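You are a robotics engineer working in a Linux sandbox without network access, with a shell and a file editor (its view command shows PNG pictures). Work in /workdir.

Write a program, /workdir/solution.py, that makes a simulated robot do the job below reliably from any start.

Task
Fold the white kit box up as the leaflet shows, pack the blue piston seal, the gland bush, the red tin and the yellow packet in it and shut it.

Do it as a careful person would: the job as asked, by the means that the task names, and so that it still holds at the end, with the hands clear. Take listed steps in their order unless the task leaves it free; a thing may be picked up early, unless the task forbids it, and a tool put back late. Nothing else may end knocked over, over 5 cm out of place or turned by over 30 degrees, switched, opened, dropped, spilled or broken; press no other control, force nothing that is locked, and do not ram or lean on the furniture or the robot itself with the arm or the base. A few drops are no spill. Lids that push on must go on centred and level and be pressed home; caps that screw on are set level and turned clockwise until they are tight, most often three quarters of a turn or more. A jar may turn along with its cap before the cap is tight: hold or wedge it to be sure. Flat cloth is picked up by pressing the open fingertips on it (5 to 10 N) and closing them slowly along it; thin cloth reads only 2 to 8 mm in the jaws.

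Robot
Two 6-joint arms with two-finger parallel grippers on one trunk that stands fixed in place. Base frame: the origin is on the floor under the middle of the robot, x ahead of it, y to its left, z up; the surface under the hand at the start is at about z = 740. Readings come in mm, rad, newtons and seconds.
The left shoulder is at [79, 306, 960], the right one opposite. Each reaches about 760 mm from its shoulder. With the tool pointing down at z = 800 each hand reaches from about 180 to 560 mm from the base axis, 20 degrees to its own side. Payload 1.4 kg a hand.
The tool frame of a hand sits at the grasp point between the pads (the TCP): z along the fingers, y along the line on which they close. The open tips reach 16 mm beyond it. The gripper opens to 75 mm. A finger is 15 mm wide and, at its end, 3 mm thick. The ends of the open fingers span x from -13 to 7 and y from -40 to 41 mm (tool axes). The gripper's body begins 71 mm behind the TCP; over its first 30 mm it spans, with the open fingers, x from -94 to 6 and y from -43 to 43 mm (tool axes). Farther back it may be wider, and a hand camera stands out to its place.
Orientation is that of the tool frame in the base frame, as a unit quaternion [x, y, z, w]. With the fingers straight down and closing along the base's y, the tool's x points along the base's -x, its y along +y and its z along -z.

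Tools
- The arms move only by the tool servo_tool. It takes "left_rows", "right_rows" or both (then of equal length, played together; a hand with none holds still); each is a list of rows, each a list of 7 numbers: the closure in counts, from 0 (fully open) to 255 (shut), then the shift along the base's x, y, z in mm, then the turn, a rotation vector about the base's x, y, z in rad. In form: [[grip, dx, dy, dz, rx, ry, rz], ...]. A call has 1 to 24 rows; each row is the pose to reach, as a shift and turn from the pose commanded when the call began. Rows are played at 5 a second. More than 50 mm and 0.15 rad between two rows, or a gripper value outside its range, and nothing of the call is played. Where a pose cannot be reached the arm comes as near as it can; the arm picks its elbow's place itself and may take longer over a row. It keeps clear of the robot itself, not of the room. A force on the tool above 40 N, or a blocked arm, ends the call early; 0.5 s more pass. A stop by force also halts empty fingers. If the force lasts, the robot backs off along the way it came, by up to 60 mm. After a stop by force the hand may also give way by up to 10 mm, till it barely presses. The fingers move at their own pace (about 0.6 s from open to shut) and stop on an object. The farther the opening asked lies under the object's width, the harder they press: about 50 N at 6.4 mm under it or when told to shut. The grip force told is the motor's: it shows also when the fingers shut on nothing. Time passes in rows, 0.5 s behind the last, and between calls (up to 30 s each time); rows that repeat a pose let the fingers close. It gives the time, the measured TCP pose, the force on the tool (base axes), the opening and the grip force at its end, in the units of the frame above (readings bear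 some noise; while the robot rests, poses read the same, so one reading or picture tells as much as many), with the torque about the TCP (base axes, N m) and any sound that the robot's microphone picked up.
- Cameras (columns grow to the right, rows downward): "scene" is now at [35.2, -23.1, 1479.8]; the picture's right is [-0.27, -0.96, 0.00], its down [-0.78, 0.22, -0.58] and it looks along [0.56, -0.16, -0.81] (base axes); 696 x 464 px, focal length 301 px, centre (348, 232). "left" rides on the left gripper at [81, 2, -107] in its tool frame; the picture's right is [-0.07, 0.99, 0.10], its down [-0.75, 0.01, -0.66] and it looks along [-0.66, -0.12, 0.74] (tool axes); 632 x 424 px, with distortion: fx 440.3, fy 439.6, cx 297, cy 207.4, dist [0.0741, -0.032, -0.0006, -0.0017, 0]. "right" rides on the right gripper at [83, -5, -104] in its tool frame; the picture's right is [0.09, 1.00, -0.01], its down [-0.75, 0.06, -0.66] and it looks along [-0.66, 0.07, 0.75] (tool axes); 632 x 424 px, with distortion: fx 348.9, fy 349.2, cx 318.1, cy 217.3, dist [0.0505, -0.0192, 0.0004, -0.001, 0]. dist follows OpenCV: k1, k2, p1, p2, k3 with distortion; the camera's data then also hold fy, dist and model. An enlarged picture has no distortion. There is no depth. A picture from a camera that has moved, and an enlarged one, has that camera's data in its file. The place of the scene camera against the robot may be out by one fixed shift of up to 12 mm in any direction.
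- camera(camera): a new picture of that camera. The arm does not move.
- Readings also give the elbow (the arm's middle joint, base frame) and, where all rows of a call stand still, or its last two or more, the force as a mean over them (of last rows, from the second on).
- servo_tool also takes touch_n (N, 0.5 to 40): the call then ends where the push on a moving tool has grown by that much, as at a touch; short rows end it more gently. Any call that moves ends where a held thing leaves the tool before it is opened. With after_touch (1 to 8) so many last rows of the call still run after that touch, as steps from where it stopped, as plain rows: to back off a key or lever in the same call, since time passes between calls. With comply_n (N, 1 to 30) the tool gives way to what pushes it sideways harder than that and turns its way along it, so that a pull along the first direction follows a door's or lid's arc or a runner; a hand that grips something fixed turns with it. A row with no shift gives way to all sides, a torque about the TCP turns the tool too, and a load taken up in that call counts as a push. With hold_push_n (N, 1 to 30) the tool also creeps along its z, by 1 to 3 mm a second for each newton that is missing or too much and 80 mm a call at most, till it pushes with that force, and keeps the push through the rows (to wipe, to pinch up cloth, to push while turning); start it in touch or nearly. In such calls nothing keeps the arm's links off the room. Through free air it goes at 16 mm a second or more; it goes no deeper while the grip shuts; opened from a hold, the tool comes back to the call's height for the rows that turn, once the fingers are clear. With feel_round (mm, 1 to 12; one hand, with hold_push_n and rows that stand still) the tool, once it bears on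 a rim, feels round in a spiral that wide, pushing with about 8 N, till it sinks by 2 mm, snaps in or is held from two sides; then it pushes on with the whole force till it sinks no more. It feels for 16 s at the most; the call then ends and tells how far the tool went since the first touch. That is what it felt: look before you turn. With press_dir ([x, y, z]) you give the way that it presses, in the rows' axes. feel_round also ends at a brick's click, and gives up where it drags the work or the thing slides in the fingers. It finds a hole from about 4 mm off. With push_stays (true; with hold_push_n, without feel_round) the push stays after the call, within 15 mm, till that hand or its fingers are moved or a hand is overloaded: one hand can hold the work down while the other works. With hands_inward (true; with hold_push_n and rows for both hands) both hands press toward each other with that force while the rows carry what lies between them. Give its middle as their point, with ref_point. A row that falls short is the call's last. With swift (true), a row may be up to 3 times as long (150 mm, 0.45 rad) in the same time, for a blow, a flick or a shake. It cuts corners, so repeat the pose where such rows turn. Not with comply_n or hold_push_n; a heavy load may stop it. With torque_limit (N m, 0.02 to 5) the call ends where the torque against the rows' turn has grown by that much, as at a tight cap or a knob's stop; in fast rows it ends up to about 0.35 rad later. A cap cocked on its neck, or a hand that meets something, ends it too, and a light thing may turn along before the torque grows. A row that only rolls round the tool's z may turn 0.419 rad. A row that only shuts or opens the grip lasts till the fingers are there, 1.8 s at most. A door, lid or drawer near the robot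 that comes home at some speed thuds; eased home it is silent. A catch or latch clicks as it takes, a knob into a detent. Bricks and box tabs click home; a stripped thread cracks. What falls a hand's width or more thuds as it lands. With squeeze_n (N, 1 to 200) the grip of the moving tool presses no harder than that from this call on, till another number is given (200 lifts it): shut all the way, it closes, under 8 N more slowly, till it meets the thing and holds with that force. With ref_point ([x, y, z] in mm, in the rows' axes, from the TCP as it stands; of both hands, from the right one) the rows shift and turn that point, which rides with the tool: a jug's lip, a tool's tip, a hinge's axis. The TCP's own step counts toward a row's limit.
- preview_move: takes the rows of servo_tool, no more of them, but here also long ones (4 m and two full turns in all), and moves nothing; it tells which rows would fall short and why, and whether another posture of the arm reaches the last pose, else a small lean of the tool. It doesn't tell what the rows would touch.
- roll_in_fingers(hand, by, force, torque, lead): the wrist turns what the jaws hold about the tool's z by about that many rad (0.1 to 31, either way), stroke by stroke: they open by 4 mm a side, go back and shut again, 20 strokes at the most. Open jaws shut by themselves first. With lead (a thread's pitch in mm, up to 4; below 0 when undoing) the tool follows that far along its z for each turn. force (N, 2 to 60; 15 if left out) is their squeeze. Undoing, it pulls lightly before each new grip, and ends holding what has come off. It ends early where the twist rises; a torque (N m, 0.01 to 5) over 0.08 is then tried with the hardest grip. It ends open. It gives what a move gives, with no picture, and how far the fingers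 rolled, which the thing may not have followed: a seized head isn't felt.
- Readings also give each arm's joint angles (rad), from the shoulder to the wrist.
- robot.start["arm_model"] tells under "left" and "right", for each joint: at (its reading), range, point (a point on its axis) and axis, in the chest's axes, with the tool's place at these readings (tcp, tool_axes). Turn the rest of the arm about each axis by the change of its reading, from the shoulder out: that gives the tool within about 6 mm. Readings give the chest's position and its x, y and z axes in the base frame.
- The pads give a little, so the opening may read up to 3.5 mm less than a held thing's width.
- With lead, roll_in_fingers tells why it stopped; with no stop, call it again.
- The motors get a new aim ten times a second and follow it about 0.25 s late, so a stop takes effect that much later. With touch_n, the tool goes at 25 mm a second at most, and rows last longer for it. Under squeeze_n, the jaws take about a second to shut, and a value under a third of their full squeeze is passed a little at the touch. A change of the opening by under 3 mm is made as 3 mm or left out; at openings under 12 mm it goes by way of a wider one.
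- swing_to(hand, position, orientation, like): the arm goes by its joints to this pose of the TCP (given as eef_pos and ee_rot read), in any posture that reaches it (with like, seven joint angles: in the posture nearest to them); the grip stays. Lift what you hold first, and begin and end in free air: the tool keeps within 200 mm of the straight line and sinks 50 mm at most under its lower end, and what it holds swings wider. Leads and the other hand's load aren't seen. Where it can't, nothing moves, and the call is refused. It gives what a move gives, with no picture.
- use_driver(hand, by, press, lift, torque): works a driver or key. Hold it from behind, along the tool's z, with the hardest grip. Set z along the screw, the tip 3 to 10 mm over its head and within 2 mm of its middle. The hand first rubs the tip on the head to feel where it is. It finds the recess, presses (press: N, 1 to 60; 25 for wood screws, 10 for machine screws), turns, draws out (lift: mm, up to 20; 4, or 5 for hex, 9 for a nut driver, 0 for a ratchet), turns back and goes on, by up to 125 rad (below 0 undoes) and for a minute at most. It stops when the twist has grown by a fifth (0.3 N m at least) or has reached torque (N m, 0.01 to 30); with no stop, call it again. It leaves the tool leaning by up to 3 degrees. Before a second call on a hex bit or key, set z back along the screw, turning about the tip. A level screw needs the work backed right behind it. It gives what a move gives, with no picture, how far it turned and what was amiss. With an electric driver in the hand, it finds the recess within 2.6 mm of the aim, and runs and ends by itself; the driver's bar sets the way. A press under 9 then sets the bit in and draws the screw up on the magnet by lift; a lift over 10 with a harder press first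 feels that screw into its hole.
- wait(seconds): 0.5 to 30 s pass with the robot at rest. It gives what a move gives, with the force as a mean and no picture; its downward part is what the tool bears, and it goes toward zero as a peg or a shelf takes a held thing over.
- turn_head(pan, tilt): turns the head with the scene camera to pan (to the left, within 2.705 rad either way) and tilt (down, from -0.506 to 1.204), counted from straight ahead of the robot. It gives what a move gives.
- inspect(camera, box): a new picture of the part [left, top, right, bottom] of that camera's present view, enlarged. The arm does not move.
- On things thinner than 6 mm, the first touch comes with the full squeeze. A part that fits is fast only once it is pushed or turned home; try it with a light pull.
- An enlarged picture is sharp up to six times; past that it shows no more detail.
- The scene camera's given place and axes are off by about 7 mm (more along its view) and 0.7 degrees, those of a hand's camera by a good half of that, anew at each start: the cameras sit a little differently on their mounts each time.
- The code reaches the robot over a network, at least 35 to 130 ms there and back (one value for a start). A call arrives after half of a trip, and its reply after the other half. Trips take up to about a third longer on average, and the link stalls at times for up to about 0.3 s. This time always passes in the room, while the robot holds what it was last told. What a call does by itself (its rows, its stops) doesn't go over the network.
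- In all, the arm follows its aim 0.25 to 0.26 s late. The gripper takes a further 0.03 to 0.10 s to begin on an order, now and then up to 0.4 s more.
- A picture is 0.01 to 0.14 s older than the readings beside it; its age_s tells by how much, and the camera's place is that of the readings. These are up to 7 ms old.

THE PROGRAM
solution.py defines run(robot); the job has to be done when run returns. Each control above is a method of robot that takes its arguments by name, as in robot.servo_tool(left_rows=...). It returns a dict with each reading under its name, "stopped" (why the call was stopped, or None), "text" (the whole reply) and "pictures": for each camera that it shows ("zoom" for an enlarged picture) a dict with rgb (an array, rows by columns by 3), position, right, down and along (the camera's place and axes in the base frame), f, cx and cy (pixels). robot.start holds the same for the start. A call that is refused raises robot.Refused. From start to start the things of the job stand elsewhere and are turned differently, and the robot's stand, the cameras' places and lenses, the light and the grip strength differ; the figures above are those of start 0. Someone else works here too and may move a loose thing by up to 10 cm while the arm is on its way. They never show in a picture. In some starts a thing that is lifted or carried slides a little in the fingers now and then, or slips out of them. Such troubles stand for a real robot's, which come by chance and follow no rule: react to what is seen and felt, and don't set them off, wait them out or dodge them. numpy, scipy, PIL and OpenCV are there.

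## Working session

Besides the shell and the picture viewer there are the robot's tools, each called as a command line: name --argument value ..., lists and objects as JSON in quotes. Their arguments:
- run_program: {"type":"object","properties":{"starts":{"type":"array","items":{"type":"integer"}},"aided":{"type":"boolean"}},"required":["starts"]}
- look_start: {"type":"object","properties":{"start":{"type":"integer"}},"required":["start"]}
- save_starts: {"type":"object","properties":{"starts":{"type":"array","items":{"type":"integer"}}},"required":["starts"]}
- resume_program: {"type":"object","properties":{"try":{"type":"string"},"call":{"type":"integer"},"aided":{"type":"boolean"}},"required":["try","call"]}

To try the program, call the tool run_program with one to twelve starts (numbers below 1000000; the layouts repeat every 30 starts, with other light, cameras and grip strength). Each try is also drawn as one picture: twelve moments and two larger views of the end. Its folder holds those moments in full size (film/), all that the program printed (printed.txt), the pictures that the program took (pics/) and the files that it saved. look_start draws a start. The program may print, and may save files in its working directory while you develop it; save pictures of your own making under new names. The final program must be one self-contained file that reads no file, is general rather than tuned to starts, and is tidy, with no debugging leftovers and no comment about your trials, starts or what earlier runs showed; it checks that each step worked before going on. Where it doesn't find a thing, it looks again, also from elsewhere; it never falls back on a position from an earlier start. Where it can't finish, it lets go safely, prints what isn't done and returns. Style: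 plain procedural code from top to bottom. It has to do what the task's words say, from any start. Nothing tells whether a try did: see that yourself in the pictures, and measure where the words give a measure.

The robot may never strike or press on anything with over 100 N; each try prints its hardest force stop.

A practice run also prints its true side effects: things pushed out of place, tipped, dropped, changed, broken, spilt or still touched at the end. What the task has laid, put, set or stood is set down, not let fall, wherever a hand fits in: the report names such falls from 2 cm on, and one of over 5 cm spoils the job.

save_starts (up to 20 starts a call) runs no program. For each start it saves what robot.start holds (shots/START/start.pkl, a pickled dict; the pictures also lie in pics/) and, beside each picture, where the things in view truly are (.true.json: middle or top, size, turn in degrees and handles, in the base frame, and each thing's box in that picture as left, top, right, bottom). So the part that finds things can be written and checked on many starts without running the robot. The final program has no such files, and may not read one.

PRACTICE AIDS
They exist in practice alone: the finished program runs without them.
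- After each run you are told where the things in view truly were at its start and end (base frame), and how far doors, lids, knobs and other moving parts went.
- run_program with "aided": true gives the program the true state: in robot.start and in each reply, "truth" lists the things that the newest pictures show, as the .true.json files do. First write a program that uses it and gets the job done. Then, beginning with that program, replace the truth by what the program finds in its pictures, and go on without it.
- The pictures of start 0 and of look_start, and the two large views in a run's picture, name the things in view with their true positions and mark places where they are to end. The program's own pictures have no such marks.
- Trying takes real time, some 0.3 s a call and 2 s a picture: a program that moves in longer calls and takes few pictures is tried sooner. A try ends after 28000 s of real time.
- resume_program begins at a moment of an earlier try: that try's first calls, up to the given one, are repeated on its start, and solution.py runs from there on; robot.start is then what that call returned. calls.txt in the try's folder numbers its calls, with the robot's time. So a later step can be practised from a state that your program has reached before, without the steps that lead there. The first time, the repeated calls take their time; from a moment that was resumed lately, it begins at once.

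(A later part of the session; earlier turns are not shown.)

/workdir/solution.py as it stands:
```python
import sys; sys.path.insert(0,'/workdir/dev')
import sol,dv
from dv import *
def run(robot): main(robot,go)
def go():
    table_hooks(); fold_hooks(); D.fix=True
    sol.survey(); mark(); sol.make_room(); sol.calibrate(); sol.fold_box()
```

```bash
cd /workdir && cat dev/parts/p4.py
```

```text
# ---------------------------------------------------------------- seeing the table and the parts

# How each part looks, and how that varies: its hue, its colour's strength, how much darker it is
# in the middle, its width and how much of its bounding box it fills.
PARTS = {
    "yellow packet": ([48, .75, .21, 49, .93], [6, .3, .1, 5, .04]),
    "blue piston seal": ([-146, .7, .25, 47, .81], [8, .25, .35, 5, .025]),
    "red tin": ([5, 1.05, .09, 45, .81], [7, .3, .07, 5, .025]),
    "gland bush": ([28, .65, .62, 42, .8], [6, .25, .25, 4, .025]),
}


def disc(radius):
    return cv2.getStructuringElement(cv2.MORPH_ELLIPSE, (2 * int(radius) + 1,) * 2)


def morph(mask, operation, radius):
    return cv2.morphologyEx(mask.astype(np.uint8), operation, disc(radius)) > 0


def cells(xy):
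    """The indices of places in the plan."""
    k = np.clip(np.round((np.asarray(xy)[..., :2] - PLAN[0, 0]) / GRID), 0, np.array(PLAN.shape[:2]) - 1).astype(int)
    return k[..., 0], k[..., 1]


def covered(outlines):
    mask = np.zeros(PLAN.shape[:2], np.uint8)
    for outline in outlines:
        cv2.fillPoly(mask, [np.stack(cells(outline)[::-1], -1).astype(np.int32)], 1)
    return mask > 0


def outlines(x):
    return [apply(F, np.pad(panel[3], ((0, 0), (0, 1)))) for F, panel in zip(panel_frames(x), PANELS.values())]


def depth(mask):
    """How far each cell of the plan lies inside the mask; below zero outside it."""
    return GRID * (distance_transform_edt(mask) - distance_transform_edt(~mask))


def map_table(view):
    """Find the bare table top: the smooth patch of one colour round the blank."""
    rgb, shows = plan_view(view, PLAN, 0)
    light = np.log(cv2.GaussianBlur(rgb, (0, 0), 1) + 25)
    blank = covered(outlines(S.x))
    beside = shows & (abs(depth(blank) + 40) < 20)
    change = light - np.median(light[beside], 0)
    slope = np.hypot(*np.gradient(light, axis=(0, 1))).max(2)
    bare = morph((slope < .008 + 2 * np.median(slope[beside])) & (abs(change).max(2) < .7), cv2.MORPH_OPEN, 4)
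    labels = label(bare)[0]
    top = blank.copy()
    for k in np.unique(labels[bare & beside]):
        tint = np.median(change[(labels == k) & beside], 0)
        top |= (labels == k) & (np.ptp(tint) + abs(tint).max() / 3 < (.3 if (labels == k).sum() > 1500 else .08))
    hull = covered([cv2.convexHull(PLAN[top].astype(np.float32))[:, 0]])
    S.top = depth(binary_fill_holes(morph(top, cv2.MORPH_CLOSE, 14)) | hull & ~shows) + 8


def see_parts(view, middle=(440, 0), half=(330, 600)):
    """The loose parts that a view shows near a place: name: (x, y, heading of the long side, width)."""
    step = 1.25 if view["side"] else 2
    xy = np.stack(np.meshgrid(*[np.arange(m - h, m + h, step) for m, h in zip(middle, half)], indexing="ij"), -1)
    rgb, shows = plan_view(view, xy, 9)
    light = np.log(cv2.GaussianBlur(rgb, (0, 0), 1) + 12)
    r, g, b = np.moveaxis(light, 2, 0)
    bare = shows & (S.top[cells(xy)] > 15) & (depth(covered(outlines(S.x)))[cells(xy)] < -20)
    if bare.sum() < 300:
        bare = shows & (r - b >= np.median((r - b)[shows])) if shows.any() else ~shows
    table, square = np.median(light[bare], 0), np.ones((int(76 / step),) * 2)
    ground = (np.ptp(light - table, axis=2) < .25) & (r > table[0] - .7) | (b > table[2] + .1)
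    warm = np.max([k * (w - np.maximum(cv2.morphologyEx(w, cv2.MORPH_OPEN, square), table[0] - level))
                   for k, w, level in [(1.5, r - g, table[1]), (1, r - b, table[2])]], 0)
    eye, places, doubts = camera_pose(view, S.x)[0], [], []
    for colour in (warm, np.minimum(b - r, table[0] - r + .1)):
        seeds = cv2.GaussianBlur(np.clip(colour, 0, .6), (0, 0), 14 / step)
        for seed in np.argwhere((seeds > .06) & (seeds == cv2.dilate(seeds, disc(20 / step)))):
            away = norm(xy - xy[tuple(seed)], axis=2)
            strength = np.percentile(colour[away < 26], 80)
            mask = (colour > .42 * strength) & (away < 52)
            labels = label(morph(mask, cv2.MORPH_OPEN, 1))[0]
            mask = np.isin(labels, labels[away < 20]) & (labels > 0)
            if mask.sum() * step ** 2 < 350 or ground[abs(away - 52) < 6].mean() < .3:
                continue
            hull = cv2.convexHull(xy[mask].astype(np.float32))
            centre, size, turn = cv2.minAreaRect(hull)
            if any(norm(place[:2] - centre) < 25 for place in places):
                continue
            sides = size - abs((centre - eye[:2]) @ spin(turn)[:2, :2]) * 14 / (eye[2] - S.x[TABLE])
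            R, G, B = rgb[mask].mean(0)
            radius = norm(xy - centre, axis=2)
            looks = np.array([deg(np.arctan2(1.73 * (G - B), 2 * R - G - B)), strength,
                              np.percentile(r[radius < 20], 85) - np.percentile(r[radius < 9], 35),
                              min(size), cv2.contourArea(hull) / np.prod(size)])
            places.append(np.array([*centre, turn + 90 * sides.argmax(), *looks]))
            odd = np.clip(-S.top[cells(centre)] / 40, 0, 1.5) + 1 - shows[mask].mean()
            doubts.append([norm((looks - usual) / spread) + odd for usual, spread in PARTS.values()])
    doubts = np.vstack([*doubts, np.full((4, 4), 4.5)])
    return {list(PARTS)[k]: np.r_[places[i], doubts[i, k]] for i, k in zip(*linear_sum_assignment(doubts)) if i < len(places)}


def find_parts(names):
    """Look for parts on the table: from the head, then with the hands out of the way, then from the hands."""
    missing = set(names)
    for k, spot in enumerate([None, None, (75, 270, 100), (-20, 290, -110), (30, 300, 30), (-30, 330, -30), None]):
        if spot:
            for s in HAND:
                travel(s, above(*shoulder(s), 170) + spin(-s * spot[0])[:, 0] * spot[1], upright(-s * spot[2], -20))
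        elif k:
            clear_view(-1, 1)
        for s in HAND if spot else [0]:
            for name, place in see_parts(take(s)).items():
                if name in missing and all(norm(place[:2] - S.parts[n][:2]) > 30 for n in set(names) - missing):
                    S.parts[name] = place
                    missing.remove(name)
        if not missing:
            return
    raise Stuck(f"the {' and the '.join(missing)} cannot be found")


# ---------------------------------------------------------------- moving the parts

CORNERS = np.array([(x, k * y, z) for k in (-1, 1)  # of the gripper's body and its camera, from the fingertips
                    for x, y, z in [(-94, 60, -80), (6, 60, -80), (115, 22, -121), (115, 22, -166)]], float)


def shoulder(s):
    return S.model[s]["point"][0][:2]


def trunk_room(s, tip, R):
    """By how much a hand clears the robot's trunk and its shoulder."""
    P = tip + CORNERS @ R.T
    return min(np.hypot(np.maximum(P[:, 0] - 145, 0), np.maximum(P[:, 2] - 870, 0)).min(),
               norm(P[:, :2] - shoulder(s), axis=1).min() - 90) - 28


def posture(s, tip, R):
    """Joint angles for a pose with the tool downward, and by how many degrees they miss its axes."""
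    bearing = bearing_of(tip[:2] - 200 * R[:2, 2] - shoulder(s))
    roll = wrap(bearing - bearing_of(-R[:, 0]))
    return true_inverse(s, tip, R, rad([s * bearing, 25, 100, 55, 90, s * np.clip(roll, -110, 110)]))


def travel(s, tip, R, opening=None, speed=45):
    """Swing a hand round its shoulder to a pose, keeping its height."""
    path, start, (goal, lean) = [], aim(s)[0], posture(s, tip, R)
    if lean > 30:
        raise Stuck(f"the {HAND[s]} hand cannot reach {tip.round()}")
    for u, q in zip(np.linspace(0, 1, 5)[1:], np.linspace(S.arm[s]["q"], goal, 5)[1:]):
        p, Q, _ = true_pose(s, q)
        p[2] = start[2] + (tip[2] - start[2]) * u
        while trunk_room(s, p, Q) < 0 and u < 1:
            p[0] += 10
        path.append((p, Q, opening))
    go(s, *path, speed=speed)


def settle(s):
    """Make up for what friction has left between the fingertips and their aim."""
    tip, R = aim(s)
    for _ in range(2):
        if norm(tip - tip_now(s)) > 2.5:
            go(s, (aim(s)[0] + np.clip(.8 * (tip - tip_now(s)), -6, 6), R))


def approach(s, name, place, leans=(15, 0, 28, -15, -30, 40, -42), across=None, limit=np.inf):
    """The tool axes with which a part is best taken or put at a place, across a given heading if any."""
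    tip, options = above(*place[:2], 5), []
    others = np.array([p[:2] for k, p in S.parts.items() if k != name]).reshape(-1, 2)
    free = np.minimum(S.top, -depth(covered(outlines(S.x)))) if angle("back") else S.top
    bearing = bearing_of(place[:2] - shoulder(s))
    for rank, lean in enumerate(leans):
        for turn in range(0, 360, 15):
            heading = turn + (bearing if across is None else across)
            R = upright(heading, lean)
            cost = 15 * rank + abs(wrap(heading - bearing)) / 4
            cost += 0 if across is None else [0, 50, 150, 400, 300, 200, 120][min(turn % 180, -turn % 180) // 15]
            cost += np.clip(15 - free[cells(tip + CORNERS[::4] @ R.T)], 0, 60).sum() * (cs(heading) > -.2)
            cost += 4 * sum(np.maximum(45 - norm(others - (tip + k * R[:, 1])[:2], axis=1), 0).sum() for k in (-42, 42))
            options.append((cost, R))
    for cost, R in sorted(options, key=lambda option: option[0]):
        if cost < limit and all(trunk_room(s, p, R) > 0 and posture(s, p, R)[1] < 2 for p in (tip, tip + 35 * Z)):
            return R


def long_side(name):
    return S.parts[name][2] if name == "yellow packet" else None


def look_closely(s, name):
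    """Hover near a part till the hand's camera shows it where it was expected."""
    for _ in range(3):
        place = S.parts[name]
        way = place[:2] - shoulder(s)
        short = max(0, norm(way) - 440)
        spot = place[:2] - short * unit(way)
        R = approach(s, name, spot, (0, -15, -30, -42), None if short else long_side(name))
        if R is None:
            break
        R = upright(bearing_of(way)) if short else R
        tip = above(*spot, 70 + .2 * short)
        go(s, *rise(s, 70))
        travel(s, tip + R[:, 0] * np.clip(trunk_room(s, tip, R), 0, 30), R, 75)
        S.parts[name] = see_parts(take(s), place[:2], (140, 140)).get(name, place)
        if S.parts[name] is place:
            break
        if norm(S.parts[name][:2] - place[:2]) < 20:
            return
    raise Stuck(f"the {name} is not where it was seen")


def check_grip(s, name):
    if not 24 < gap(s) < 68:
        raise Stuck(f"the {name} is not in the jaws")


def pick(s, name, R):
    tip = above(*S.parts[name][:2], 8)
    travel(s, tip + 45 * Z, R, 75)
    go(s, (tip + 20 * Z, R), speed=12)
    settle(s)
    go(s, (aim(s)[0] - 20 * Z, R), speed=10)
    go(s, *[(aim(s)[0] + z * Z, R, 0) for z in (0, 0, 0, 0, 0, 0, 2, 4, 5, 6)], squeeze_n=9)
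    check_grip(s, name)
    S.held[s] = name


def put(s, name, tip, R, height):
    """Carry a part at a height to its place, set it down and let go."""
    go(s, *rise(s, height), speed=20)
    travel(s, above(*tip[:2], height), R, speed=30)
    check_grip(s, name)
    go(s, (tip + 24 * Z, R), speed=15)
    settle(s)
    go(s, (aim(s)[0] - 24 * Z, R), (aim(s)[0] - 24 * Z, R, 0, -2.5 * Z), speed=8)
    check_grip(s, name)
    go(s, *[(*aim(s), min(75, gap(s) + 14))] * 3, squeeze_n=200)
    del S.held[s]
    go(s, *rise(s, 75), speed=20)
    S.parts[name] = np.array([*tip[:2], bearing_of(R[:, 0])])


def hand_for(name):
    return -1 if S.parts[name][1] > 0 else 1


def draw_near(s, name):
    """Draw a part that the jaws cannot reach toward the shoulder under the fingertips."""
    way, top = np.r_[unit(S.parts[name][:2] - shoulder(s)), 0], above(*S.parts[name][:2], 19)
    R = upright(bearing_of(way), 53) @ spin(s * 70)
    travel(s, top - 30 * way + 35 * Z, R, 0)
    go(s, (top + 12 * Z, R), (top, R, 0, -5 * Z), *[(top - d * way, R, 0, -5 * Z - 3 * way) for d in (0, 110)],
       (top - 110 * way, R), (top - 110 * way + 50 * Z, R), speed=10)
    S.parts[name][:2] -= 100 * way[:2]


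def set_aside(name, needed):
    """Move a part to a bare spot within easy reach, outside the room that the box needs."""
    s = hand_for(name)
    look_closely(s, name)
    if approach(s, name, S.parts[name]) is None:
        draw_near(s, name)
        look_closely(s, name)
    way = PLAN - shoulder(s)
    lack = [45 - S.top, depth(needed) + 45, abs(norm(way, axis=2) - 335) - 85, 270 - PLAN[..., 0],
            (10 - S.top[cells(PLAN + 100 * unit(way))]) / 10, 120 + s * PLAN[..., 1]]
    lack += [95 - norm(PLAN - p[:2], axis=2) for k, p in S.parts.items() if k != name]
    cost = 20 * np.maximum(lack, 0).sum(0) + norm(PLAN - S.parts[name][:2], axis=2) + norm(PLAN - [360, -s * 330], axis=2)
    spot = PLAN.reshape(-1, 2)[cost.argmin()]
    R = approach(s, name, S.parts[name], across=long_side(name))
    Q = None if R is None else approach(s, name, spot, [deg(np.arcsin(-R[2, 0]))])
    if Q is None:
        raise Stuck(f"the {name} is out of reach")
    pick(s, name, R)
    put(s, name, above(*spot, 8), Q, 42)


# ---------------------------------------------------------------- bringing the blank in front of the robot


def placed(pose, points):
    """Points of the box frame on the table, with the box at a pose (x, y, yaw)."""
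    return np.array(points, float)[..., :2] @ spin(pose[2])[:2, :2].T + pose[:2]


def choose_place():
    """The pose nearest to the middle between the arms at which the blank lies clear on the table."""
    poses = np.stack(np.meshgrid([420, 430, 440, 452], np.arange(-130, 70, 10), np.arange(-102, -77, 3)), -1)
    lid, front = EDGES[EDGES[:, 2] > 0, 1:3], [(-48, -180), (48, -170)]
    return min(poses.reshape(-1, 3).astype(float), key=lambda pose: (((pose - [430, 0, -90]) / [12, 22, 3]) ** 2).sum()
               + 2 * max(0, 22 - S.top[cells(placed(pose, lid))].min()) + max(0, 12 - S.top[cells(placed(pose, front))].min()))


def route(goal):
    """The poses through which the blank is drawn to the goal, a stroke each."""
    turn = wrap(goal[2] - S.x[2])
    if abs(turn) < 62:
        return [goal]
    cost = 3 * np.maximum(255 - S.top, 0) + norm(PLAN - [460, 0], axis=2)
    middle = PLAN.reshape(-1, 2)[cost.argmin()]
    return [np.r_[placed(np.r_[middle, yaw], (0, -60)), yaw]
            for yaw in S.x[2] + np.linspace(0, turn, int(abs(turn) / 58) + 2)] + [goal]


def between(a, b, n):
    return np.linspace(a[:3], np.r_[b[:2], a[2] + wrap(b[2] - a[2])], n)


def drag(goal):
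    """Slide the blank to a pose under the open fingertips of the nearer hand."""
    poses = between(S.x, goal, 7)
    tips = np.array([above(*placed(pose, (0, 40)), 4) for pose in poses])
    s = -1 if tips[3, 1] > 0 else 1
    bearing = bearing_of(tips[3, :2] - shoulder(s))
    path = [(tip, upright(bearing + pose[2] - poses[3, 2], 18), 70, 4.5 * unit([*way, 1])[:3] - 8 * Z)
            for tip, pose, way in zip(tips, poses, np.gradient(tips, axis=0) / (1 + abs(poses[1, 2] - poses[0, 2])))]
    (first, R), (last, Q) = path[0][:2], path[-1][:2]
    stand_back(-s)
    go(s, *rise(s, 70))
    travel(s, first + 60 * Z, R, 70)
    go(s, (first + 12 * Z, R), (first, R), (first, R, 70, -8 * Z), *path, path[-1], (last, Q, 70, -8 * Z), (last, Q), speed=12)
    S.x[:3] = goal
    stand_back(s)


def work_room(pose, front=-190):
    return covered([placed(pose, mirrored([(150, front), (178, front + 70), (178, 230), (90, 300)]))])


def make_room():
    """Set aside what is in the way and slide the blank to where both hands can work on it."""
    goal = S.place
    for _ in range(9):
        if norm(S.x[:2] - goal[:2]) < 12 and abs(wrap(S.x[2] - goal[2])) < 4:
            steps = []
        else:
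            steps = route(goal)
        needed = work_room(goal) | work_room(S.lid_place, -90) | covered([placed(pose, panel[3]) for a, b in zip([S.x] + steps, steps)
                                            for pose in between(a, b, 9) for panel in PANELS.values()])
        for name in sorted(PARTS, key=lambda name: -abs(S.parts[name][1])):
            if depth(needed)[cells(S.parts[name])] > -30:
                stand_back(-hand_for(name))
                set_aside(name, needed)
        if not steps:
            return
        drag(steps[1] if len(steps) > 1 and norm(steps[0][:2] - S.x[:2]) < 40 else steps[0])
        see_blank()
    raise Stuck("the blank does not slide to its place")
```

```bash
cd /workdir && cat dev/parts/p5.py dev/parts/p6.py dev/parts/p7.py
```

```text
# ---------------------------------------------------------------- folding the tray

FLEX = .35  # by how much the fingertips give beyond what the motors read, mm / N


def hold(s, x, y, force, out=31, ahead=12, turn=25):
    """Pin the card to the table with shut fingertips."""
    R = tool([-s * sn(out), sn(ahead), -cs(out)], [s * sn(turn), -cs(turn), 0])
    go(s, *rise(s), *[(at(x, y, z), R, 0) for z in (75, 20, 10, 4)], (at(x, y, 4), R, 0, -force * Z), ramp=5)


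def park(*hands):
    move({s: rise(s) + [(at(s * 190, -20, 100), tool(-Z, [s * .6, -1, 0]), 75)] for s in hands}, ramp=5)


def lift_edge(s, crease, out, length, camera, inward, upward, top):
    """Break a crease: press a finger's pad against the panel's cut edge and wipe it upward."""
    out, crease = along(*out), at(*crease)
    R = axes(-out * sn(15) - Z * cs(15), along(*camera))
    origin = crease - 10 * R[:, 1] * np.sign(R[:, 1] @ out)
    edge = origin + out * length
    path = rise(s) + [(edge + 12 * out + 75 * Z, R, 20)] if norm((aim(s)[0] - edge)[:2]) > 40 else []
    path += [(edge + 10 * out + z * Z, R, 20) for z in (20, 12, 6)] + [(edge + 7 * out, R)]
    path += [(edge + d * out, R, 20, -f * out - 3 * Z) for d, f in [(7, 0), (5, 0), (0, 2), (0, 4), (0, 6), (0, 8), (0, 8)]]
    path += [(edge, R, 20, -inward * out - 5 * Z)]
    for a in np.r_[0, 0:top + 1:4]:
        Q = rot(np.cross(out, Z) * rad(a))
        path.append((origin + Q @ out * length, R, 20, Q @ (upward * min(1, a / 11.5) * Z - inward * out)))
    tip, Q, push = *aim(-s), S.arm[-s]["push"]
    move({s: path, -s: [(tip, Q, None, push - (p[3] * [.4, .4, 0] if len(p) > 3 else 0)) for p in path]})
    move({s: [(path[-1][0] + 8 * out, R), (edge + 20 * out + (length * sn(top) + 8) * Z, R)],
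          -s: [(tip, Q, None, push)]}, ramp=6)


def crank(s, crease, y, radius, fold, R, force):
    """Push a raised panel round its crease as far as it goes and press it flat, so that it springs back upright."""
    def arc(a, f, way):
        push = f * along(-s * sn(way), 0, cs(way))
        return at(s * (crease + radius * cs(a) + 5 * sn(a)), y, 1 + radius * sn(a) - 5 * cs(a)) + .3 * push, R, 0, push

    needed = 2
    for _ in range(16):
        go(s, arc(fold + 18, needed, fold + 12), speed=6, ramp=4)
        push = push_now(s)
        x, _, z = (tip_now(s) - .3 * push - at(s * crease, y, 1)) @ spin(S.x[2])
        fold = deg(np.arctan2(z, s * x) + 5 / np.hypot(x, z)) % 360
        needed = np.clip(push @ along(-s * sn(fold), 0, cs(fold)), 0, 16)
        if fold > 150:
            break
    go(s, arc(fold + 10, needed + 3, fold + 15), *[arc(170, force, 180)] * 2, ramp=5)
    go(s, arc(fold, 0, 0), (arc(fold, 0, 0)[0] + along(s * 30, 0, 50), R), speed=15, ramp=8)


def fold_side(s):
    R = tool([-s * sn(28), 0, -cs(28)])
    go(s, *[(at(s * x, 0, z), R, 0) for x, z in [(145, 30), (145, 12), (140, 4), (125, 4), (119, 11)]])
    crank(s, 86.5, 0, 34, 30, R, 25)


def fold_ear(s, end):
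    """Sweep an ear in round its upright crease; end is -1 at the front and +1 at the back."""
    path, radius = [], 43 + end
    for a in np.linspace(-68, 172, 16):
        lean = np.interp(a, [40, 130], [.36, 0])
        R = tool([-s * lean, sn(20), -cs(20)]) if end > 0 else \
            tool([-s * lean, 0, -1], [s * sn(np.interp(a, [-45, 40], [50, 35])), cs(35), 0])
        path.append((at(s * (90 - radius * sn(a)), end * (71 + radius * cs(a)), 14), R, 0,
                     (a > 0) * 1.5 * along(-s * cs(a), -end * sn(a), 0)))
    go(s, *rise(s), (path[0][0] + 60 * Z, path[0][1], 0))
    go(s, *path, speed=20)
    go(s, (path[-2][0], R), (path[-3][0] + 60 * Z, R), speed=20)


def nudge_side(s):
    R = tool([-s * sn(25), 0, -cs(25)])
    go(s, *rise(s), *[(at(s * x, 0, z), R, 0, along(-s * f, 0, 0)) for x, z, f in [
        (135, 75, 0), (135, 22, 0), (110, 25, 0), (90, 28, 2), (90, 28, 2), (110, 35, 0), (135, 75, 0)]], speed=25)


def raise_front(s):
    """Scoop up the inner wall, grip it and carry it up, which sets the front wall's crease."""
    def pose(front, lean):
        return (at(s * 25, -74 - 45 * cs(front) - 18 * sn(lean), 45 * sn(front) + 18 * cs(lean)),
                tool([-s * .4, sn(lean), -cs(lean)], [s, 0, 0]))

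    tip, R = pose(0, 20)
    go(s, (at(s * 25, -152, 70), R, 60), (at(s * 25, -152, 17), R), (at(s * 25, -140, 17), R, 45),
       (tip, R, 20), (tip, R, 8), speed=20)
    go(s, *[(tip, R, 0)] * 2)
    go(s, *[(*pose(front, lean), 0, 5 * along(0, sn(front), cs(front)))
            for front, lean in [(20, 20), (40, 17), (60, 10), (88, 0), (88, 0)]], speed=6)
    tip = pose(60, 0)[0]
    go(s, pose(88, 0), (tip, pose(0, 10)[1], 30), (tip + 50 * Z, R), speed=15)


def roll_front(s):
    """Roll the inner wall over the ears with one finger and take the double wall loosely between the jaws."""
    def on_inner(folds, off):
        a = np.cumsum(folds)
        return -74 - cs(a) @ [45, 6.9, 33] - off * sn(a[2]), sn(a) @ [45, 6.9, 33] - off * cs(a[2])

    def pose(yz, opening, lean):
        R = tool([-s * .35, sn(lean), -cs(lean)], [s, 0, 0])
        return at(s * 45, *yz) + s * R[:, 1] * opening / 2, R, opening

    start = _, top, inner = [angle(name) for name in ("front", "top", "inner")]
    go(s, *rise(s, 110), pose((on_inner(start, 22)[0], 110), 0, 20),
       *[pose(on_inner(start, off), 0, 20) for off in (22, 15, 8)], speed=20)
    extra = 0 * Z
    for folds, off, opening, lean, push in [
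            ((62, top + 3, inner), 6, 0, 20, (.7, 0)), ((76, top + 5, inner), 6, 0, 20, (.7, 0)),
            ((84, top + 10, inner + 3), 5, 0, 20, (1, -1)), ((90, top + 20, inner + 5), 4, 15, 18, (1, -2)),
            ((90, 70, 7), 3, 50, 14, (1, -3)), ((90, 88, 10), 2, 55, 10, (0, -5)), ((90, 100, 15), 2, 55, 8, (-1, -6)),
            ((90, 103, 28), 1, 45, 6, (-2, -7)), ((90, 100, 43), 0, 30, 4, (0, -7))]:
        tip, R, _ = pose(on_inner(folds, off), opening, lean)
        push = along(0, *push) + extra
        go(s, (tip + .4 * push, R, opening, push), speed=8)
        extra = extra + .5 * stiffness(s) @ along(*(aim(s)[0] - tip_now(s)) @ spin(S.x[2]) * [0, 1, 1])
        extra *= 3 / max(3, norm(extra))
    for opening in (22, 16, 11, 6):
        width = max(opening, 9.7)
        go(s, *[(*pose((width - 75.4, 11), width, 2)[:2], opening, -4 * Z)] * 2)


def latch_front(s):
    """Press on the wall's top with the other hand and pinch its foot till the tabs click."""
    R, (tip, Q), before = tool([s * sn(22), sn(5), -cs(22)], [-s * sn(5), -cs(5), 0]), aim(s), S.clicks
    go(-s, *rise(-s), (at(-s * 60, -69, 70), R), (at(-s * 60, -69, 52), R), (at(-s * 60, -69, 47), R, 0, -24 * Z),
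       speed=20, ramp=6)
    for squeeze, down in [(9, 10), (13, 14), (18, 20)]:
        if S.clicks < before + 2:
            go(s, *[(tip, Q, 0, -down * Z)] * 6, squeeze_n=squeeze)
    go(s, *[(tip, Q, 0, -6 * Z)] * 4, squeeze_n=5)
    go(s, *[(tip, Q, 40)] * 2, squeeze_n=200)
    park(-s)
    return S.clicks - before


# ---------------------------------------------------------------- folding the lid


def lid_frame(back, lid=0, wing=0, flap=0, s=1, tipped=0):
    """The motion, in the box frame, of the lid, a wing or the flap; the box may be tipped up on its front edge."""
    return about([0, -75, 0], [tipped, 0, 0]) @ about([0, 74, CARD], [back, 0, 0]) \
        @ about([0, 119.1, CARD], [lid, 0, 0]) @ about([s * 82.1, 0, CARD], [0, -s * wing, 0]) \
        @ about([0, 257.6, CARD], [flap, 0, 0])


def from_side(s, M, x, y, slant, opening, off=0, push=0, dip=0):
    """A waypoint with the jaws round a panel (moved by M) from its side."""
    R = M[:3, :3] @ rot(rad([0, -s * dip, 0])) @ axes([-s * cs(slant), -sn(slant), 0], [0, -1, 0])
    return at(*apply(M, [s * x, y, CARD + off])), spin(S.x[2]) @ R, opening, push * along(*M[:3, 2])


def tip_box(s, place):
    """Take the box by its front wall, tip it up on that edge and draw it back to the place."""
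    def pose(tipped, up=0):
        M = about([0, -75, 0], [tipped, 0, 0])
        return at(*apply(M, [s * 45, -70.5, 18])) + up * Z, spin(S.x[2]) @ M[:3, :3] @ axes([-s * .35, 0, -1], [s, 0, 0])

    go(s, (*pose(0, 55), 30), pose(0), speed=20)
    go(s, *[(*pose(0), 0)] * 6, squeeze_n=20)
    lifted = pose(15, 6)
    S.x[:3] = place
    go(s, lifted, pose(15, 6), pose(15), (*pose(15), 0, -3 * Z), speed=20)


def raise_lid(s):
    """Get a finger under the tipped box's wing, then lift the lid while the other hand pins the floor."""
    path = [from_side(s, lid_frame(-3, tipped=15), x, 195, -10, 50, 5, dip=20) for x in (150, 125, 92)]
    go(s, *rise(s, 110), (path[0][0] + 60 * Z, *path[0][1:]), *path, speed=25)
    go(s, from_side(s, lid_frame(0, tipped=15), 92, 195, -10, 20, 8, dip=15))
    tip, R = aim(-s)
    go(-s, *[(tip, R, 35)] * 3, (tip + 70 * Z, R), squeeze_n=200)
    hold(-s, -s * 32, -15, 20, 30, 5, 70)
    go(s, *[from_side(s, lid_frame(back), 92, 195, slant, 20, 8, push, dip) for back, slant, push, dip in [
        (32, 10, 2.5, 16), (50, 20, 2.5, 10), (70, 25, 2, 4), (92, 28, 1.5, 0), (92, 28, 1.5, 0)]], speed=12)


def twist_wings(s):
    """Grip both wings and bend them up against each other."""
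    def pose(k, back, wing, opening=0, x=100):
        return from_side(k, lid_frame(back, wing=wing, s=k), x, 195, 20, opening)

    go(s, from_side(s, lid_frame(62), 100, 195, 20, 20, 5), *[pose(s, 62, 0)] * 3, speed=15)
    path = [from_side(-s, lid_frame(62), x, 195, slant, 50, dip=dip) for x, slant, dip in [(160, 10, 22), (125, 14, 16), (100, 20, 0)]]
    go(-s, *rise(-s, 80), (at(-s * 170, 40, 130), path[0][1], 50), *path, *[pose(-s, 62, 0)] * 3, speed=25)
    move({k: [pose(k, 62 - wing / 8, wing) for wing in (15, 30, 45, 55)] for k in HAND})
    for bent in (s, -s):
        for steps in (np.linspace(0, 1, 6), np.linspace(1, 0, 6)):
            move({k: [pose(k, 55, 55 + u * (69 if k == bent else -24)) for u in steps] for k in HAND})
    move({k: [pose(k, 52, 58), *[pose(k, 52, 58, 25)] * 2, pose(k, 52, 58, 25, 150)] for k in HAND})


def twist_flap(s):
    path = [from_side(s, lid_frame(angle("back")), x, 278, 0, 60, dip=25) for x in (140, 100, 45)]
    go(s, (at(s * 160, 100, 190), path[0][1], 60), *path, speed=25)
    go(s, *[from_side(s, lid_frame(back), x, 278, slant, 24, 8, push, dip) for back, x, slant, push, dip in [
        (60, 45, 10, .5, 18), (75, 42, 25, .8, 8), (88, 40, 40, .8, 0), (90, 38, 48, .8, 0)]], speed=15)
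    go(s, *[from_side(s, lid_frame(90), 38, 277, 48, 0)] * 3)
    go(s, *[from_side(s, lid_frame(90 - 42 * u, flap=125 * u), 38, 277, 48, 0) for u in np.linspace(0, 1, 9)])
    go(s, *[from_side(s, lid_frame(50, flap=flap), 38, y, 48, opening) for flap, y, opening in [
        (100, 277, 0), (75, 277, 0), (75, 277, 25), (75, 277, 25), (75, 325, 25)]])


def on_lid(s, back, off=2):
    return at(*apply(lid_frame(back), [s * 20, 180, CARD + off])), tool([-s * sn(28), sn(16), -cs(28)]), 0


def lay_lid(s):
    """Press the lid down on the table; the tray rocks up behind it."""
    back = angle("back")
    go(s, *rise(s, 150), (at(s * 100, 60, 170), *on_lid(s, 0)[1:]), on_lid(s, back, 70), on_lid(s, back, 25),
       *[on_lid(s, b) for b in np.linspace(back + 3, 0, 5)], (*on_lid(s, 0), -15 * Z), speed=15, ramp=5)


def let_lid_up(s):
    back = angle("back")
    go(s, *[on_lid(s, b) for b in np.linspace(0, back + 3, 5)], on_lid(s, back, 70),
       (at(s * 160, 100, 170), on_lid(s, 0)[1]), speed=15, ramp=5)


def fold_wing(s):
    R = tool([-s * sn(32), sn(20), -cs(32)])
    go(s, *rise(s, 150), (at(s * 160, 160, 150), R, 0), *[(at(s * x, 200, z), R) for x, z in [(145, 30), (140, 16), (125, 16), (108, 16)]])
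    crank(s, 82.1, 200, 26, 42, R, 15)
    go(s, (at(s * 160, 160, 120), R), (at(s * 170, 90, 110), tool([-s * .2, 0, -1], [s * .5, -1, 0]), 75))


def set_tray_down(s):
    def pose(rock, z=4):
        return at(*apply(about([0, 74, 0], [-rock, 0, 0]), [s * 20, 15, z])), R, 0

    R, rock = tool([-s * sn(20), 0, -cs(20)], [s * sn(30), -cs(30), 0]), S.x[ROCK]
    go(s, *rise(s, 150), (pose(rock)[0] + 110 * Z, R, 0), pose(rock, 20), speed=25)
    go(s, *[pose(a) for a in np.linspace(rock, 0, 5)], (*pose(0), -8 * Z), speed=6)


# ---------------------------------------------------------------- packing and shutting

# Where each part goes in the tray, and how the tool leans to get there.
SPOTS = {"yellow packet": (-37, 27, 15), "blue piston seal": (35, 29, 15), "gland bush": (-37, -32, 0), "red tin": (36, -28, 0)}


def shut_lid(s):
    """Swing the lid over with open jaws round its front corner, tuck the flap in and press it home."""
    def pose(back, lid, y, lean, opening, push=(0, 0), shift=(0, 0)):
        R = spin(S.x[2]) @ rot(rad([lean, 0, 0])) @ axes([-s * sn(36), 0, -cs(36)], [s, 0, 0])
        tip = apply(lid_frame(back, lid), [s * 20, y, 0]) + [0, *shift] - opening / 2 * np.array([0, cs(lean), sn(lean)])
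        return at(*tip), R, opening, along(0, *push)

    back, R = angle("back"), tool([s * sn(40), 0, -cs(40)], [s, -.45, 0])
    go(-s, *rise(-s, 120), (at(-s * 150, -70, 120), R, 0), *[(at(-s * 70, -70, z), R) for z in (90, 58, 47)],
       (at(-s * 70, -70, 47), R, 0, -14 * Z), speed=25)
    go(s, *rise(s, 190), pose(back, 0, 258, 15, 65, shift=(15, 60)), pose(back, 0, 258, 10, 65, shift=(15, -20)), speed=25)
    for step in [(55, 0, 258, 5, 65, (-.5, 0), (0, -20)), (75, 0, 258, 0, 65, (-.7, 0), (0, -20)),
                 (90, 3, 236, 0, 65, (-1, 0)), (90, 20, 236, 0, 65, (-1.5, -1.5)), (90, 40, 236, 0, 65, (-.5, -1.5)),
                 (90, 62, 236, 0, 65, (0, -1.3))]:
        go(s, pose(*step), speed=12)
    go(-s, aim(-s), (at(-s * 90, -70, 70), R), (at(-s * 170, -50, 110), R), speed=20, ramp=5)
    R = tool([s * sn(35), -.1, -cs(35)], [-s, 0, 0])
    stop = at(s * 20, 83, 32)
    go(-s, (at(-s * 160, 115, 110), R), (at(-s * 40, 115, 70), R), (at(s * 20, 110, 32), R), (stop, R), speed=25)
    for lid, y, lean, opening, push in [
            (62, 232, 0, 48, (0, -1.3)), (64, 220, 2, 48, (3, -1.3)), (66, 208, 4, 48, (8, -1.3)),
            (74, 208, 12, 48, (8, -2)), (81, 208, 19, 48, (8, -2.5)), (81, 212, 14, 48, (0, -2.5)), (83, 212, 0, 65, (0, -4))]:
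        move({s: [pose(90, lid, y, lean, opening, push)], -s: [(stop, R, 0, along(0, -push[0], 0))]}, speed=6)
    for force in (8, 16):
        move({s: [pose(90, 90, 212, -3, 65, (0, -force))] * 2, -s: [(stop, R, 0, along(0, -force / 3, 0))]}, speed=6)
    go(-s, (at(s * 20, 110, 32), R), (at(-s * 160, 115, 150), R))
    go(s, *rise(s, 130))
```

```bash
cd /workdir && cat dev/parts/p8.py dev/parts/p9.py dev/dv.py dev/ed.py
```

```text
# ---------------------------------------------------------------- the steps of the leaflet


def let_go():
    """Set down what is held, open the jaws and lift both hands."""
    for s in HAND:
        try:
            tip, R = aim(s)
            if S.held.pop(s, None) and gap(s) > 20:
                tip = above(*tip[:2], 8)
                go(s, (tip, R), speed=12)
            go(s, *[(tip, R, min(75, gap(s) + 14))] * 3, (np.r_[tip[:2], max(tip[2], S.x[TABLE] + 90)], R),
               speed=15, ramp=6, squeeze_n=200)
            p, Q = S.arm[s]["command"]
            call("swing_to", hand=HAND[s], position=p.tolist(), orientation=Rotation.from_matrix(Q).as_quat().tolist())
        except (Stuck, S.robot.Refused) as trouble:
            print("while letting go:", trouble)


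def repeat(step, *arguments, until, tries=4):
    """Do a step till the pictures show that it has worked."""
    for _ in range(tries):
        if until():
            return
        try:
            step(*arguments)
        except (Stuck, S.robot.Refused) as trouble:
            print(trouble)
            let_go()
    if not until():
        raise Stuck(f"cannot {step.__name__.replace('_', ' ')}")


def pin(s, x, y, force, **lean):
    """Hold the floor down, and see that the box has not been moved meanwhile."""
    for _ in range(3):
        if S.arm[s]["push"].any() and norm(aim(s)[0] - at(x, y, 4)) < 8:
            return
        if -s * (aim(-s)[0] - at(0, 0, 0)) @ along(1, 0, 0) < 100:
            park(-s)
        hold(s, x, y, force, **lean)
        look()


def put_side_up(s):
    pin(-s, -s * 15, 0, 28)
    if angle(("side", s)) < 11:
        lift_edge(s, (s * 86.5, 0, 0), (s, 0, 0), 44.5, (0, -1, 0), 15, 6.5, 40)
        look((("side", s), -2, 60), hands=[s])
    else:
        fold_side(s)
        park(s)
        look((("side", s), 10, 130), (("front ear", s), -70, 30), (("back ear", s), -70, 30), hands=[s])


def turn_ears_in(s):
    pin(-s, -s * 33, -15, 16, turn=0)
    for end, name in [(-1, "front ear"), (1, "back ear")]:
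        if angle((name, s)) < 74:
            fold_ear(s, end)
    nudge_side(s)
    look((("side", s), 55, 115), (("front ear", s), 0, 150), (("back ear", s), 0, 150), hands=[s])


FRONT = ("front", "top", "inner")


def put_front_up(s):
    pin(-s, -s * 4, 28, 25, ahead=3)
    if sum(map(angle, FRONT)) < 12:
        lift_edge(s, (s * 48, -74, 0), (0, -1, 0), 96, (s, 0, 0), 13, 3.5, 28)
        look(("top", -2, 45), hands=[s])
    else:
        raise_front(s)
        look(("front", 0, 80), ("top", 0, 50), hands=[s])


def lock_front(s):
    pin(-s, -s * 4, 28, 25, ahead=3)
    roll_front(s)
    latch_front(s)
    go(s, *rise(s, 80), (at(s * 110, -70, 80), aim(s)[1]), speed=20)
    look(("front", 60, 120), ("top", 50, 120), ("inner", 60, 120), hands=HAND)


def put_lid_up(s):
    tip_box(-s, S.lid_place)
    raise_lid(s)
    twist_wings(s)
    look(("back", 10, 60), (("wing", -1), 0, 100), (("wing", 1), 0, 100), hands=HAND)


def bend_flap(s):
    pin(-s, -s * 32, -15, 20, out=30, ahead=5, turn=70)
    twist_flap(s)
    go(s, (aim(s)[0] + along(s * 120, -30, 0), aim(s)[1]), (at(s * 200, 60, 170), tool([-s * .5, 0, -1])))
    look(("back", 10, 60), ("flap", 0, 120), hands=[s])


def stand_wing_up(s):
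    park(s)
    lay_lid(-s)
    look(("floor", angle("back") - 15, angle("back") + 10))
    fold_wing(s)
    look((("wing", s), 30, 130), hands=[s])
    let_lid_up(-s)


def fold_box():
    for s in HAND:
        repeat(put_side_up, s, until=lambda: angle(("side", s)) > 74, tries=7)
    for s in (1, -1):
        repeat(turn_ears_in, s, until=lambda: min(angle(("front ear", s)), angle(("back ear", s))) > 74)
    repeat(put_front_up, -1, until=lambda: angle("front") > 28, tries=7)
    repeat(lock_front, -1, until=lambda: sum(map(angle, FRONT)) > 255, tries=1)
    S.x[[FOLD[name] for name in FRONT]] = 89.5, 83, 97
    repeat(put_lid_up, 1, until=lambda: min(angle(("wing", s)) for s in HAND) > 25, tries=1)
    repeat(bend_flap, 1, until=lambda: angle("flap") > 50)
    for s in HAND:
        repeat(stand_wing_up, s, until=lambda: angle(("wing", s)) > 80)
    park(-1)
    set_tray_down(1)
    S.x[ROCK] = 0
    park(1)
    look(("back", 10, 60), hands=HAND)


def pack(name):
    """Take a part from the table and set it down in its corner of the tray."""
    x, y, lean = SPOTS[name]
    if name not in S.parts:
        find_parts([name])
    s = hand_for(name)
    stand_back(-s)
    look_closely(s, name)
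    if approach(s, name, S.parts[name], [lean], long_side(name), 100) is None:
        set_aside(name, work_room(S.x))
        look_closely(s, name)
    R, Q = approach(s, name, S.parts[name], [lean], long_side(name)), tool([0, sn(lean), -cs(lean)])
    if R is None:
        raise Stuck(f"the {name} is out of reach")
    pick(s, name, R)
    go(s, *rise(s, 42), speed=20)
    travel(s, at(s * 185, -10, 48), Q, speed=30)
    check_grip(s, name)
    look()
    put(s, name, at(x, y, 11), tool([0, sn(lean), -cs(lean)]), 70)
    go(s, (at(s * 185, -10, 80), Q))
    S.packed.add(name)


def shut(s):
    look(("back", 15, 60), hands=HAND)
    shut_lid(s)
    S.x[FOLD["flap"]] = 86
    move({k: rise(k, 130) + [(at(k * 150, -20, 130), tool(-Z, [k, -1, 0])), (at(k * 150, -20, 50), tool(-Z, [k, -1, 0]), 75)] for k in HAND})
    look(("back", 60, 100), ("lid", 30, 105), hands=HAND)

# ---------------------------------------------------------------- the job


def begin(robot):
    S.robot, S.reply, S.clicks = robot, robot.start, 0
    S.model = {s: arm_model(robot.start, s) for s in HAND}
    S.x, S.cov = np.zeros(len(SPREAD)), np.diag(SPREAD ** 2)
    S.x[2], S.x[TABLE] = -90, 740
    S.arm, S.mount, S.parts, S.held, S.packed = {}, {}, {}, {}, set()
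    for s in HAND:
        p, R = read_pose(s)
        picture = robot.start["pictures"][HAND[s]]
        S.arm[s] = dict(q=read_joints(s), lag=np.zeros(6), gap=75, push=0 * Z, command=(p, R))
        S.mount[s] = (picture["position"] - p) @ R, R.T @ picture_axes(picture)
"""dev wrapper: logging, truth, state dumps"""
import sys,pickle,time,traceback,copy,os
import numpy as np
import sol
from sol import S
np.set_printoptions(precision=1,suppress=True,linewidth=220)
class D: n=0; T={}; fresh={}; views=[]; states={}; f=None; dry=False; last={}; pics=[]; hist=[]
SH={'left side':('side',-1),'right side':('side',1),'left front ear':('front ear',-1),'right front ear':('front ear',1),'left back ear':('back ear',-1),'right back ear':('back ear',1),'front wall':'front','wall top':'top','inner wall':'inner','back wall':'back','lid':'lid','left lid wing':('wing',-1),'right lid wing':('wing',1),'lid flap':'flap'}
AB=dict(zip(SH,'L R LF RF LB RB F T I B Lid LW RW Fl'.split()))
def log(*a): print(*a,file=D.f,flush=True)
def truth(r):
    for t in r.get('truth',[]): k=t['name'].replace('white kit box','').strip(); D.T[k]=t; D.fresh[k]=D.n
def dump(): return pickle.dumps(({k:(light(v) if k=='overview' else v) for k,v in vars(S).items() if k!='robot'},D.T))
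def light(v): return {k:x for k,x in v.items() if k!='channels' and not isinstance(k,tuple)}
class Rob:
    def __init__(s,r): s.r=r; s.start=r.start; s.Refused=getattr(r,'Refused',Exception)
    def __getattr__(s,name):
        def f(**k):
            D.n+=1; r=getattr(s.r,name)(**k); truth(r)
            if r['stopped']: log('STOP',D.n,r['stopped'][:110])
            if name not in('camera','inspect'):
                D.hist.append((D.n,[x.name for x in traceback.extract_stack() if x.filename.endswith(('sol.py','solution.py'))][1:-2],{a:b for a,b in r.items() if a not in('pictures','text')}))
                for l in r['text'].split('\n'):
                    if l and not l.startswith(('stopped','t:','left_','right_','chest','head','left joints allow','stops so far','right joints allow')): log('NOTE',D.n,l[:160])
            return r
        return f
def tr():
    if '' not in D.T: return ''
    b=D.T['']; return '%s %s'%([int(round(x)) for x in b['centre'][:2]+[b['yaw'],b['tilt']]],' '.join('%s%d'%(a,round(D.T[k]['now'])) for k,a in AB.items() if k in D.T and abs(D.T[k]['now']-D.last.get(k,0))>1.5 and not D.last.update({k:D.T[k]['now']})))
def show(tag,hs=()):
    log(D.n,tag,'t%.0f'%S.reply['t'],tr(),*['| %s e%s F%s g%.0f'%(sol.HAND[s][0],((sol.tip_now(s)-sol.aim(s)[0])@sol.spin(S.x[2])).round().astype(int),(sol.push_now(s)@sol.spin(S.x[2])).round().astype(int),sol.gap(s)) for s in hs])
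def hook(name,after=None,before=None):
    f=getattr(sol,name)
    def g(*a,**k):
        if before: before(*a,**k)
        r=f(*a,**k)
        if after: after(r,*a,**k)
        return r
    setattr(sol,name,g)
def keep(v,*a,**k):
    import cv2
    D.views.append(dict(light(v),rgb=cv2.imencode('.png',v['rgb'])[1],n=D.n,x=S.x.copy(),T=copy.deepcopy(D.T))); v['rec']=D.views[-1]
def fitted(r,views,*a,**k):
    for v in views:
        if 'rec' in v: v['rec'].update(fit=r[0].copy(),share=r[2])
    D.share=r[2]
def mark(*a,**k):
    o=getattr(S,'overview',None)
    if o: o.pop('rec',0)
    D.states.setdefault(D.n,dump())
def main(robot,go,state=None):
    D.f=open('log.txt','w'); t=time.time(); R=Rob(robot)
    hook('take',keep); hook('refine',fitted)
    if state:
        D.n=state[1]; s,D.T=pickle.loads(pickle.load(open(f'/workdir/runs/{state[0]}/states.pkl','rb'))[state[1]]); vars(S).update(s); S.robot=R
    else: sol.begin(R)
    truth(robot.start)
    try: go()
    except sol.Stuck as e: log('STUCK',e,[x.name for x in traceback.extract_tb(e.__traceback__) if x.name!='g'][2:])
    except Exception: log(traceback.format_exc())
    finally:
        mark(); show('end real%.0f'%(time.time()-t))
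        for k in ('views','states','hist'): pickle.dump(getattr(D,k),open(k+'.pkl','wb'))
def load(run,start='*'):
    import glob,cv2
    d=glob.glob('/workdir/runs/%03d_start%s'%(run,start))[0]
    st=pickle.load(open(d+'/states.pkl','rb')); s,D.T=pickle.loads(st[max(st)]); vars(S).update(s); V=pickle.load(open(d+'/views.pkl','rb'))
    for v in V: v['rgb']=cv2.imdecode(v['rgb'],1)
    D.dir=d; D.states=st
    return V
def draw(v,x=None):
    import cv2
    x=v.get('fit',v['x']) if x is None else x; im=v['rgb'].copy(); eye,R=sol.camera_pose(v,x); k,P,n,c=sol.visible_edges(v,x,eye,R)
    for u,cr in zip(sol.project(v,eye,R,P),sol.EDGES[k,5]): cv2.circle(im,(int(u[0]+.5),int(u[1]+.5)),1,(0,0,255) if cr else (255,0,0),-1)
    return im
def tp(name):
    t=D.T.get(name); return np.array(t['centre'][:2]+[t['yaw']]) if t else np.zeros(3)
def gauge():
    b=D.T.get(''); return S.x[:4]-(b['centre'][:2]+[b['yaw'],b['foot_top_z'][0]]) if b else S.x[:4]
def table_hooks():
    hook('steady',lambda r,v:None if r else log(D.n,'unsteady',v['side'],'%.2f'%D.share))
    hook('see_blank',lambda r:log(D.n,'blank %.2f'%D.share,S.x[:3]))
    hook('find_parts',lambda r,n:log(D.n,'place',S.place,[(k[0],(S.parts[k][:2]-tp(k)[:2]).round().tolist(),round(S.parts[k][-1],1).item()) for k in n]))
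    hook('look_closely',lambda r,s,k:log(D.n,'close',k[0],S.parts[k][:2]-D.p[:2],S.parts[k][2:].round(2).tolist()),lambda s,k:setattr(D,'p',S.parts[k].copy()))
    hook('pick',lambda r,s,*a:show('pick',[s]))
    hook('put',lambda r,s,k,*a:log(D.n,'put',S.parts[k],tp(k)))
    hook('drag',lambda r,g:log(D.n,'drag',g))
    for n in ('make_room','calibrate'): hook(n,lambda r,n=n:(mark(),log(D.n,n,'t%.0f'%S.reply['t'],gauge())))
def look_after(r,*ch,**k):
    out=[]; bad=False; names=[c[0] for c in ch]
    for t,nm in SH.items():
        e=sol.angle(nm)
        if t in D.T and D.n-D.fresh.get(t,0)<3:
            v=D.T[t]['now']
            if nm in names or abs(e-v)>6: out.append('%s%d/%d'%(AB[t],round(e),round(v)))
            if D.fix and abs(e-v)>12: S.x[sol.FOLD[nm]]=v; out[-1]+='!'
        elif nm in names: out.append('%s%d/?'%(AB[t],round(e)))
    log(D.n,'look t%.0f %.2f'%(S.reply['t'],D.share),gauge()[:3],*out,*(['rock%d/%d'%(S.x[4],D.T['']['tilt'])] if S.x[4] or D.T.get('',{}).get('tilt') else [])); mark()
D.fix=False
def fold_hooks():
    hook('look',look_after); sol.print=lambda *a:log('PRINT',*a)
    for n in ('roll_front','tip_box','raise_lid','twist_wings','twist_flap','shut_lid'): hook(n,lambda r,s,*a,n=n:show(n,[s]))
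D.looks=[]
_fh=fold_hooks
def fold_hooks():
    _fh(); hook('look',None,lambda *a,**k:(D.looks.append((D.n,a,k,S.x.copy())),pickle.dump(D.looks,open('looks.pkl','wb'))))
import glob,re
def files(): return sorted(glob.glob('/workdir/dev/parts/p*.py'))
def sub(a,b):
    hit=[f for f in files() if a in open(f).read()]
    assert len(hit)==1 and open(hit[0]).read().count(a)==1,('not unique',a,hit)
    s=open(hit[0]).read(); open(hit[0],'w').write(s.replace(a,b)); build()
def put(text,after=None):
    """replace the def of the same name (or the def named in after with itself + text); text '' with after deletes"""
    text=text.strip('\n'); name=after or re.match(r'def (\w+)',text).group(1)
    for f in files():
        s=open(f).read(); m=re.search(r'^def %s\(.*?(?=\n\n\n|\n*\Z)'%name,s,re.S|re.M)
        if m:
            new=s[:m.start()-3]+s[m.end():] if not text else s[:m.end()]+'\n\n\n'+text+s[m.end():] if after else s[:m.start()]+text+s[m.end():]
            open(f,'w').write(new); return build()
    raise KeyError(name)
def build(): exec(open('/workdir/dev/build.py').read())
if __name__=='__main__':
    import sys; s=open('/workdir/dev/sol.py').read()
    for n in sys.argv[1:]: print(re.search(r'^def %s\(.*?(?=\n\n\n|\n*\Z)'%n,s,re.S|re.M).group(0))
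```

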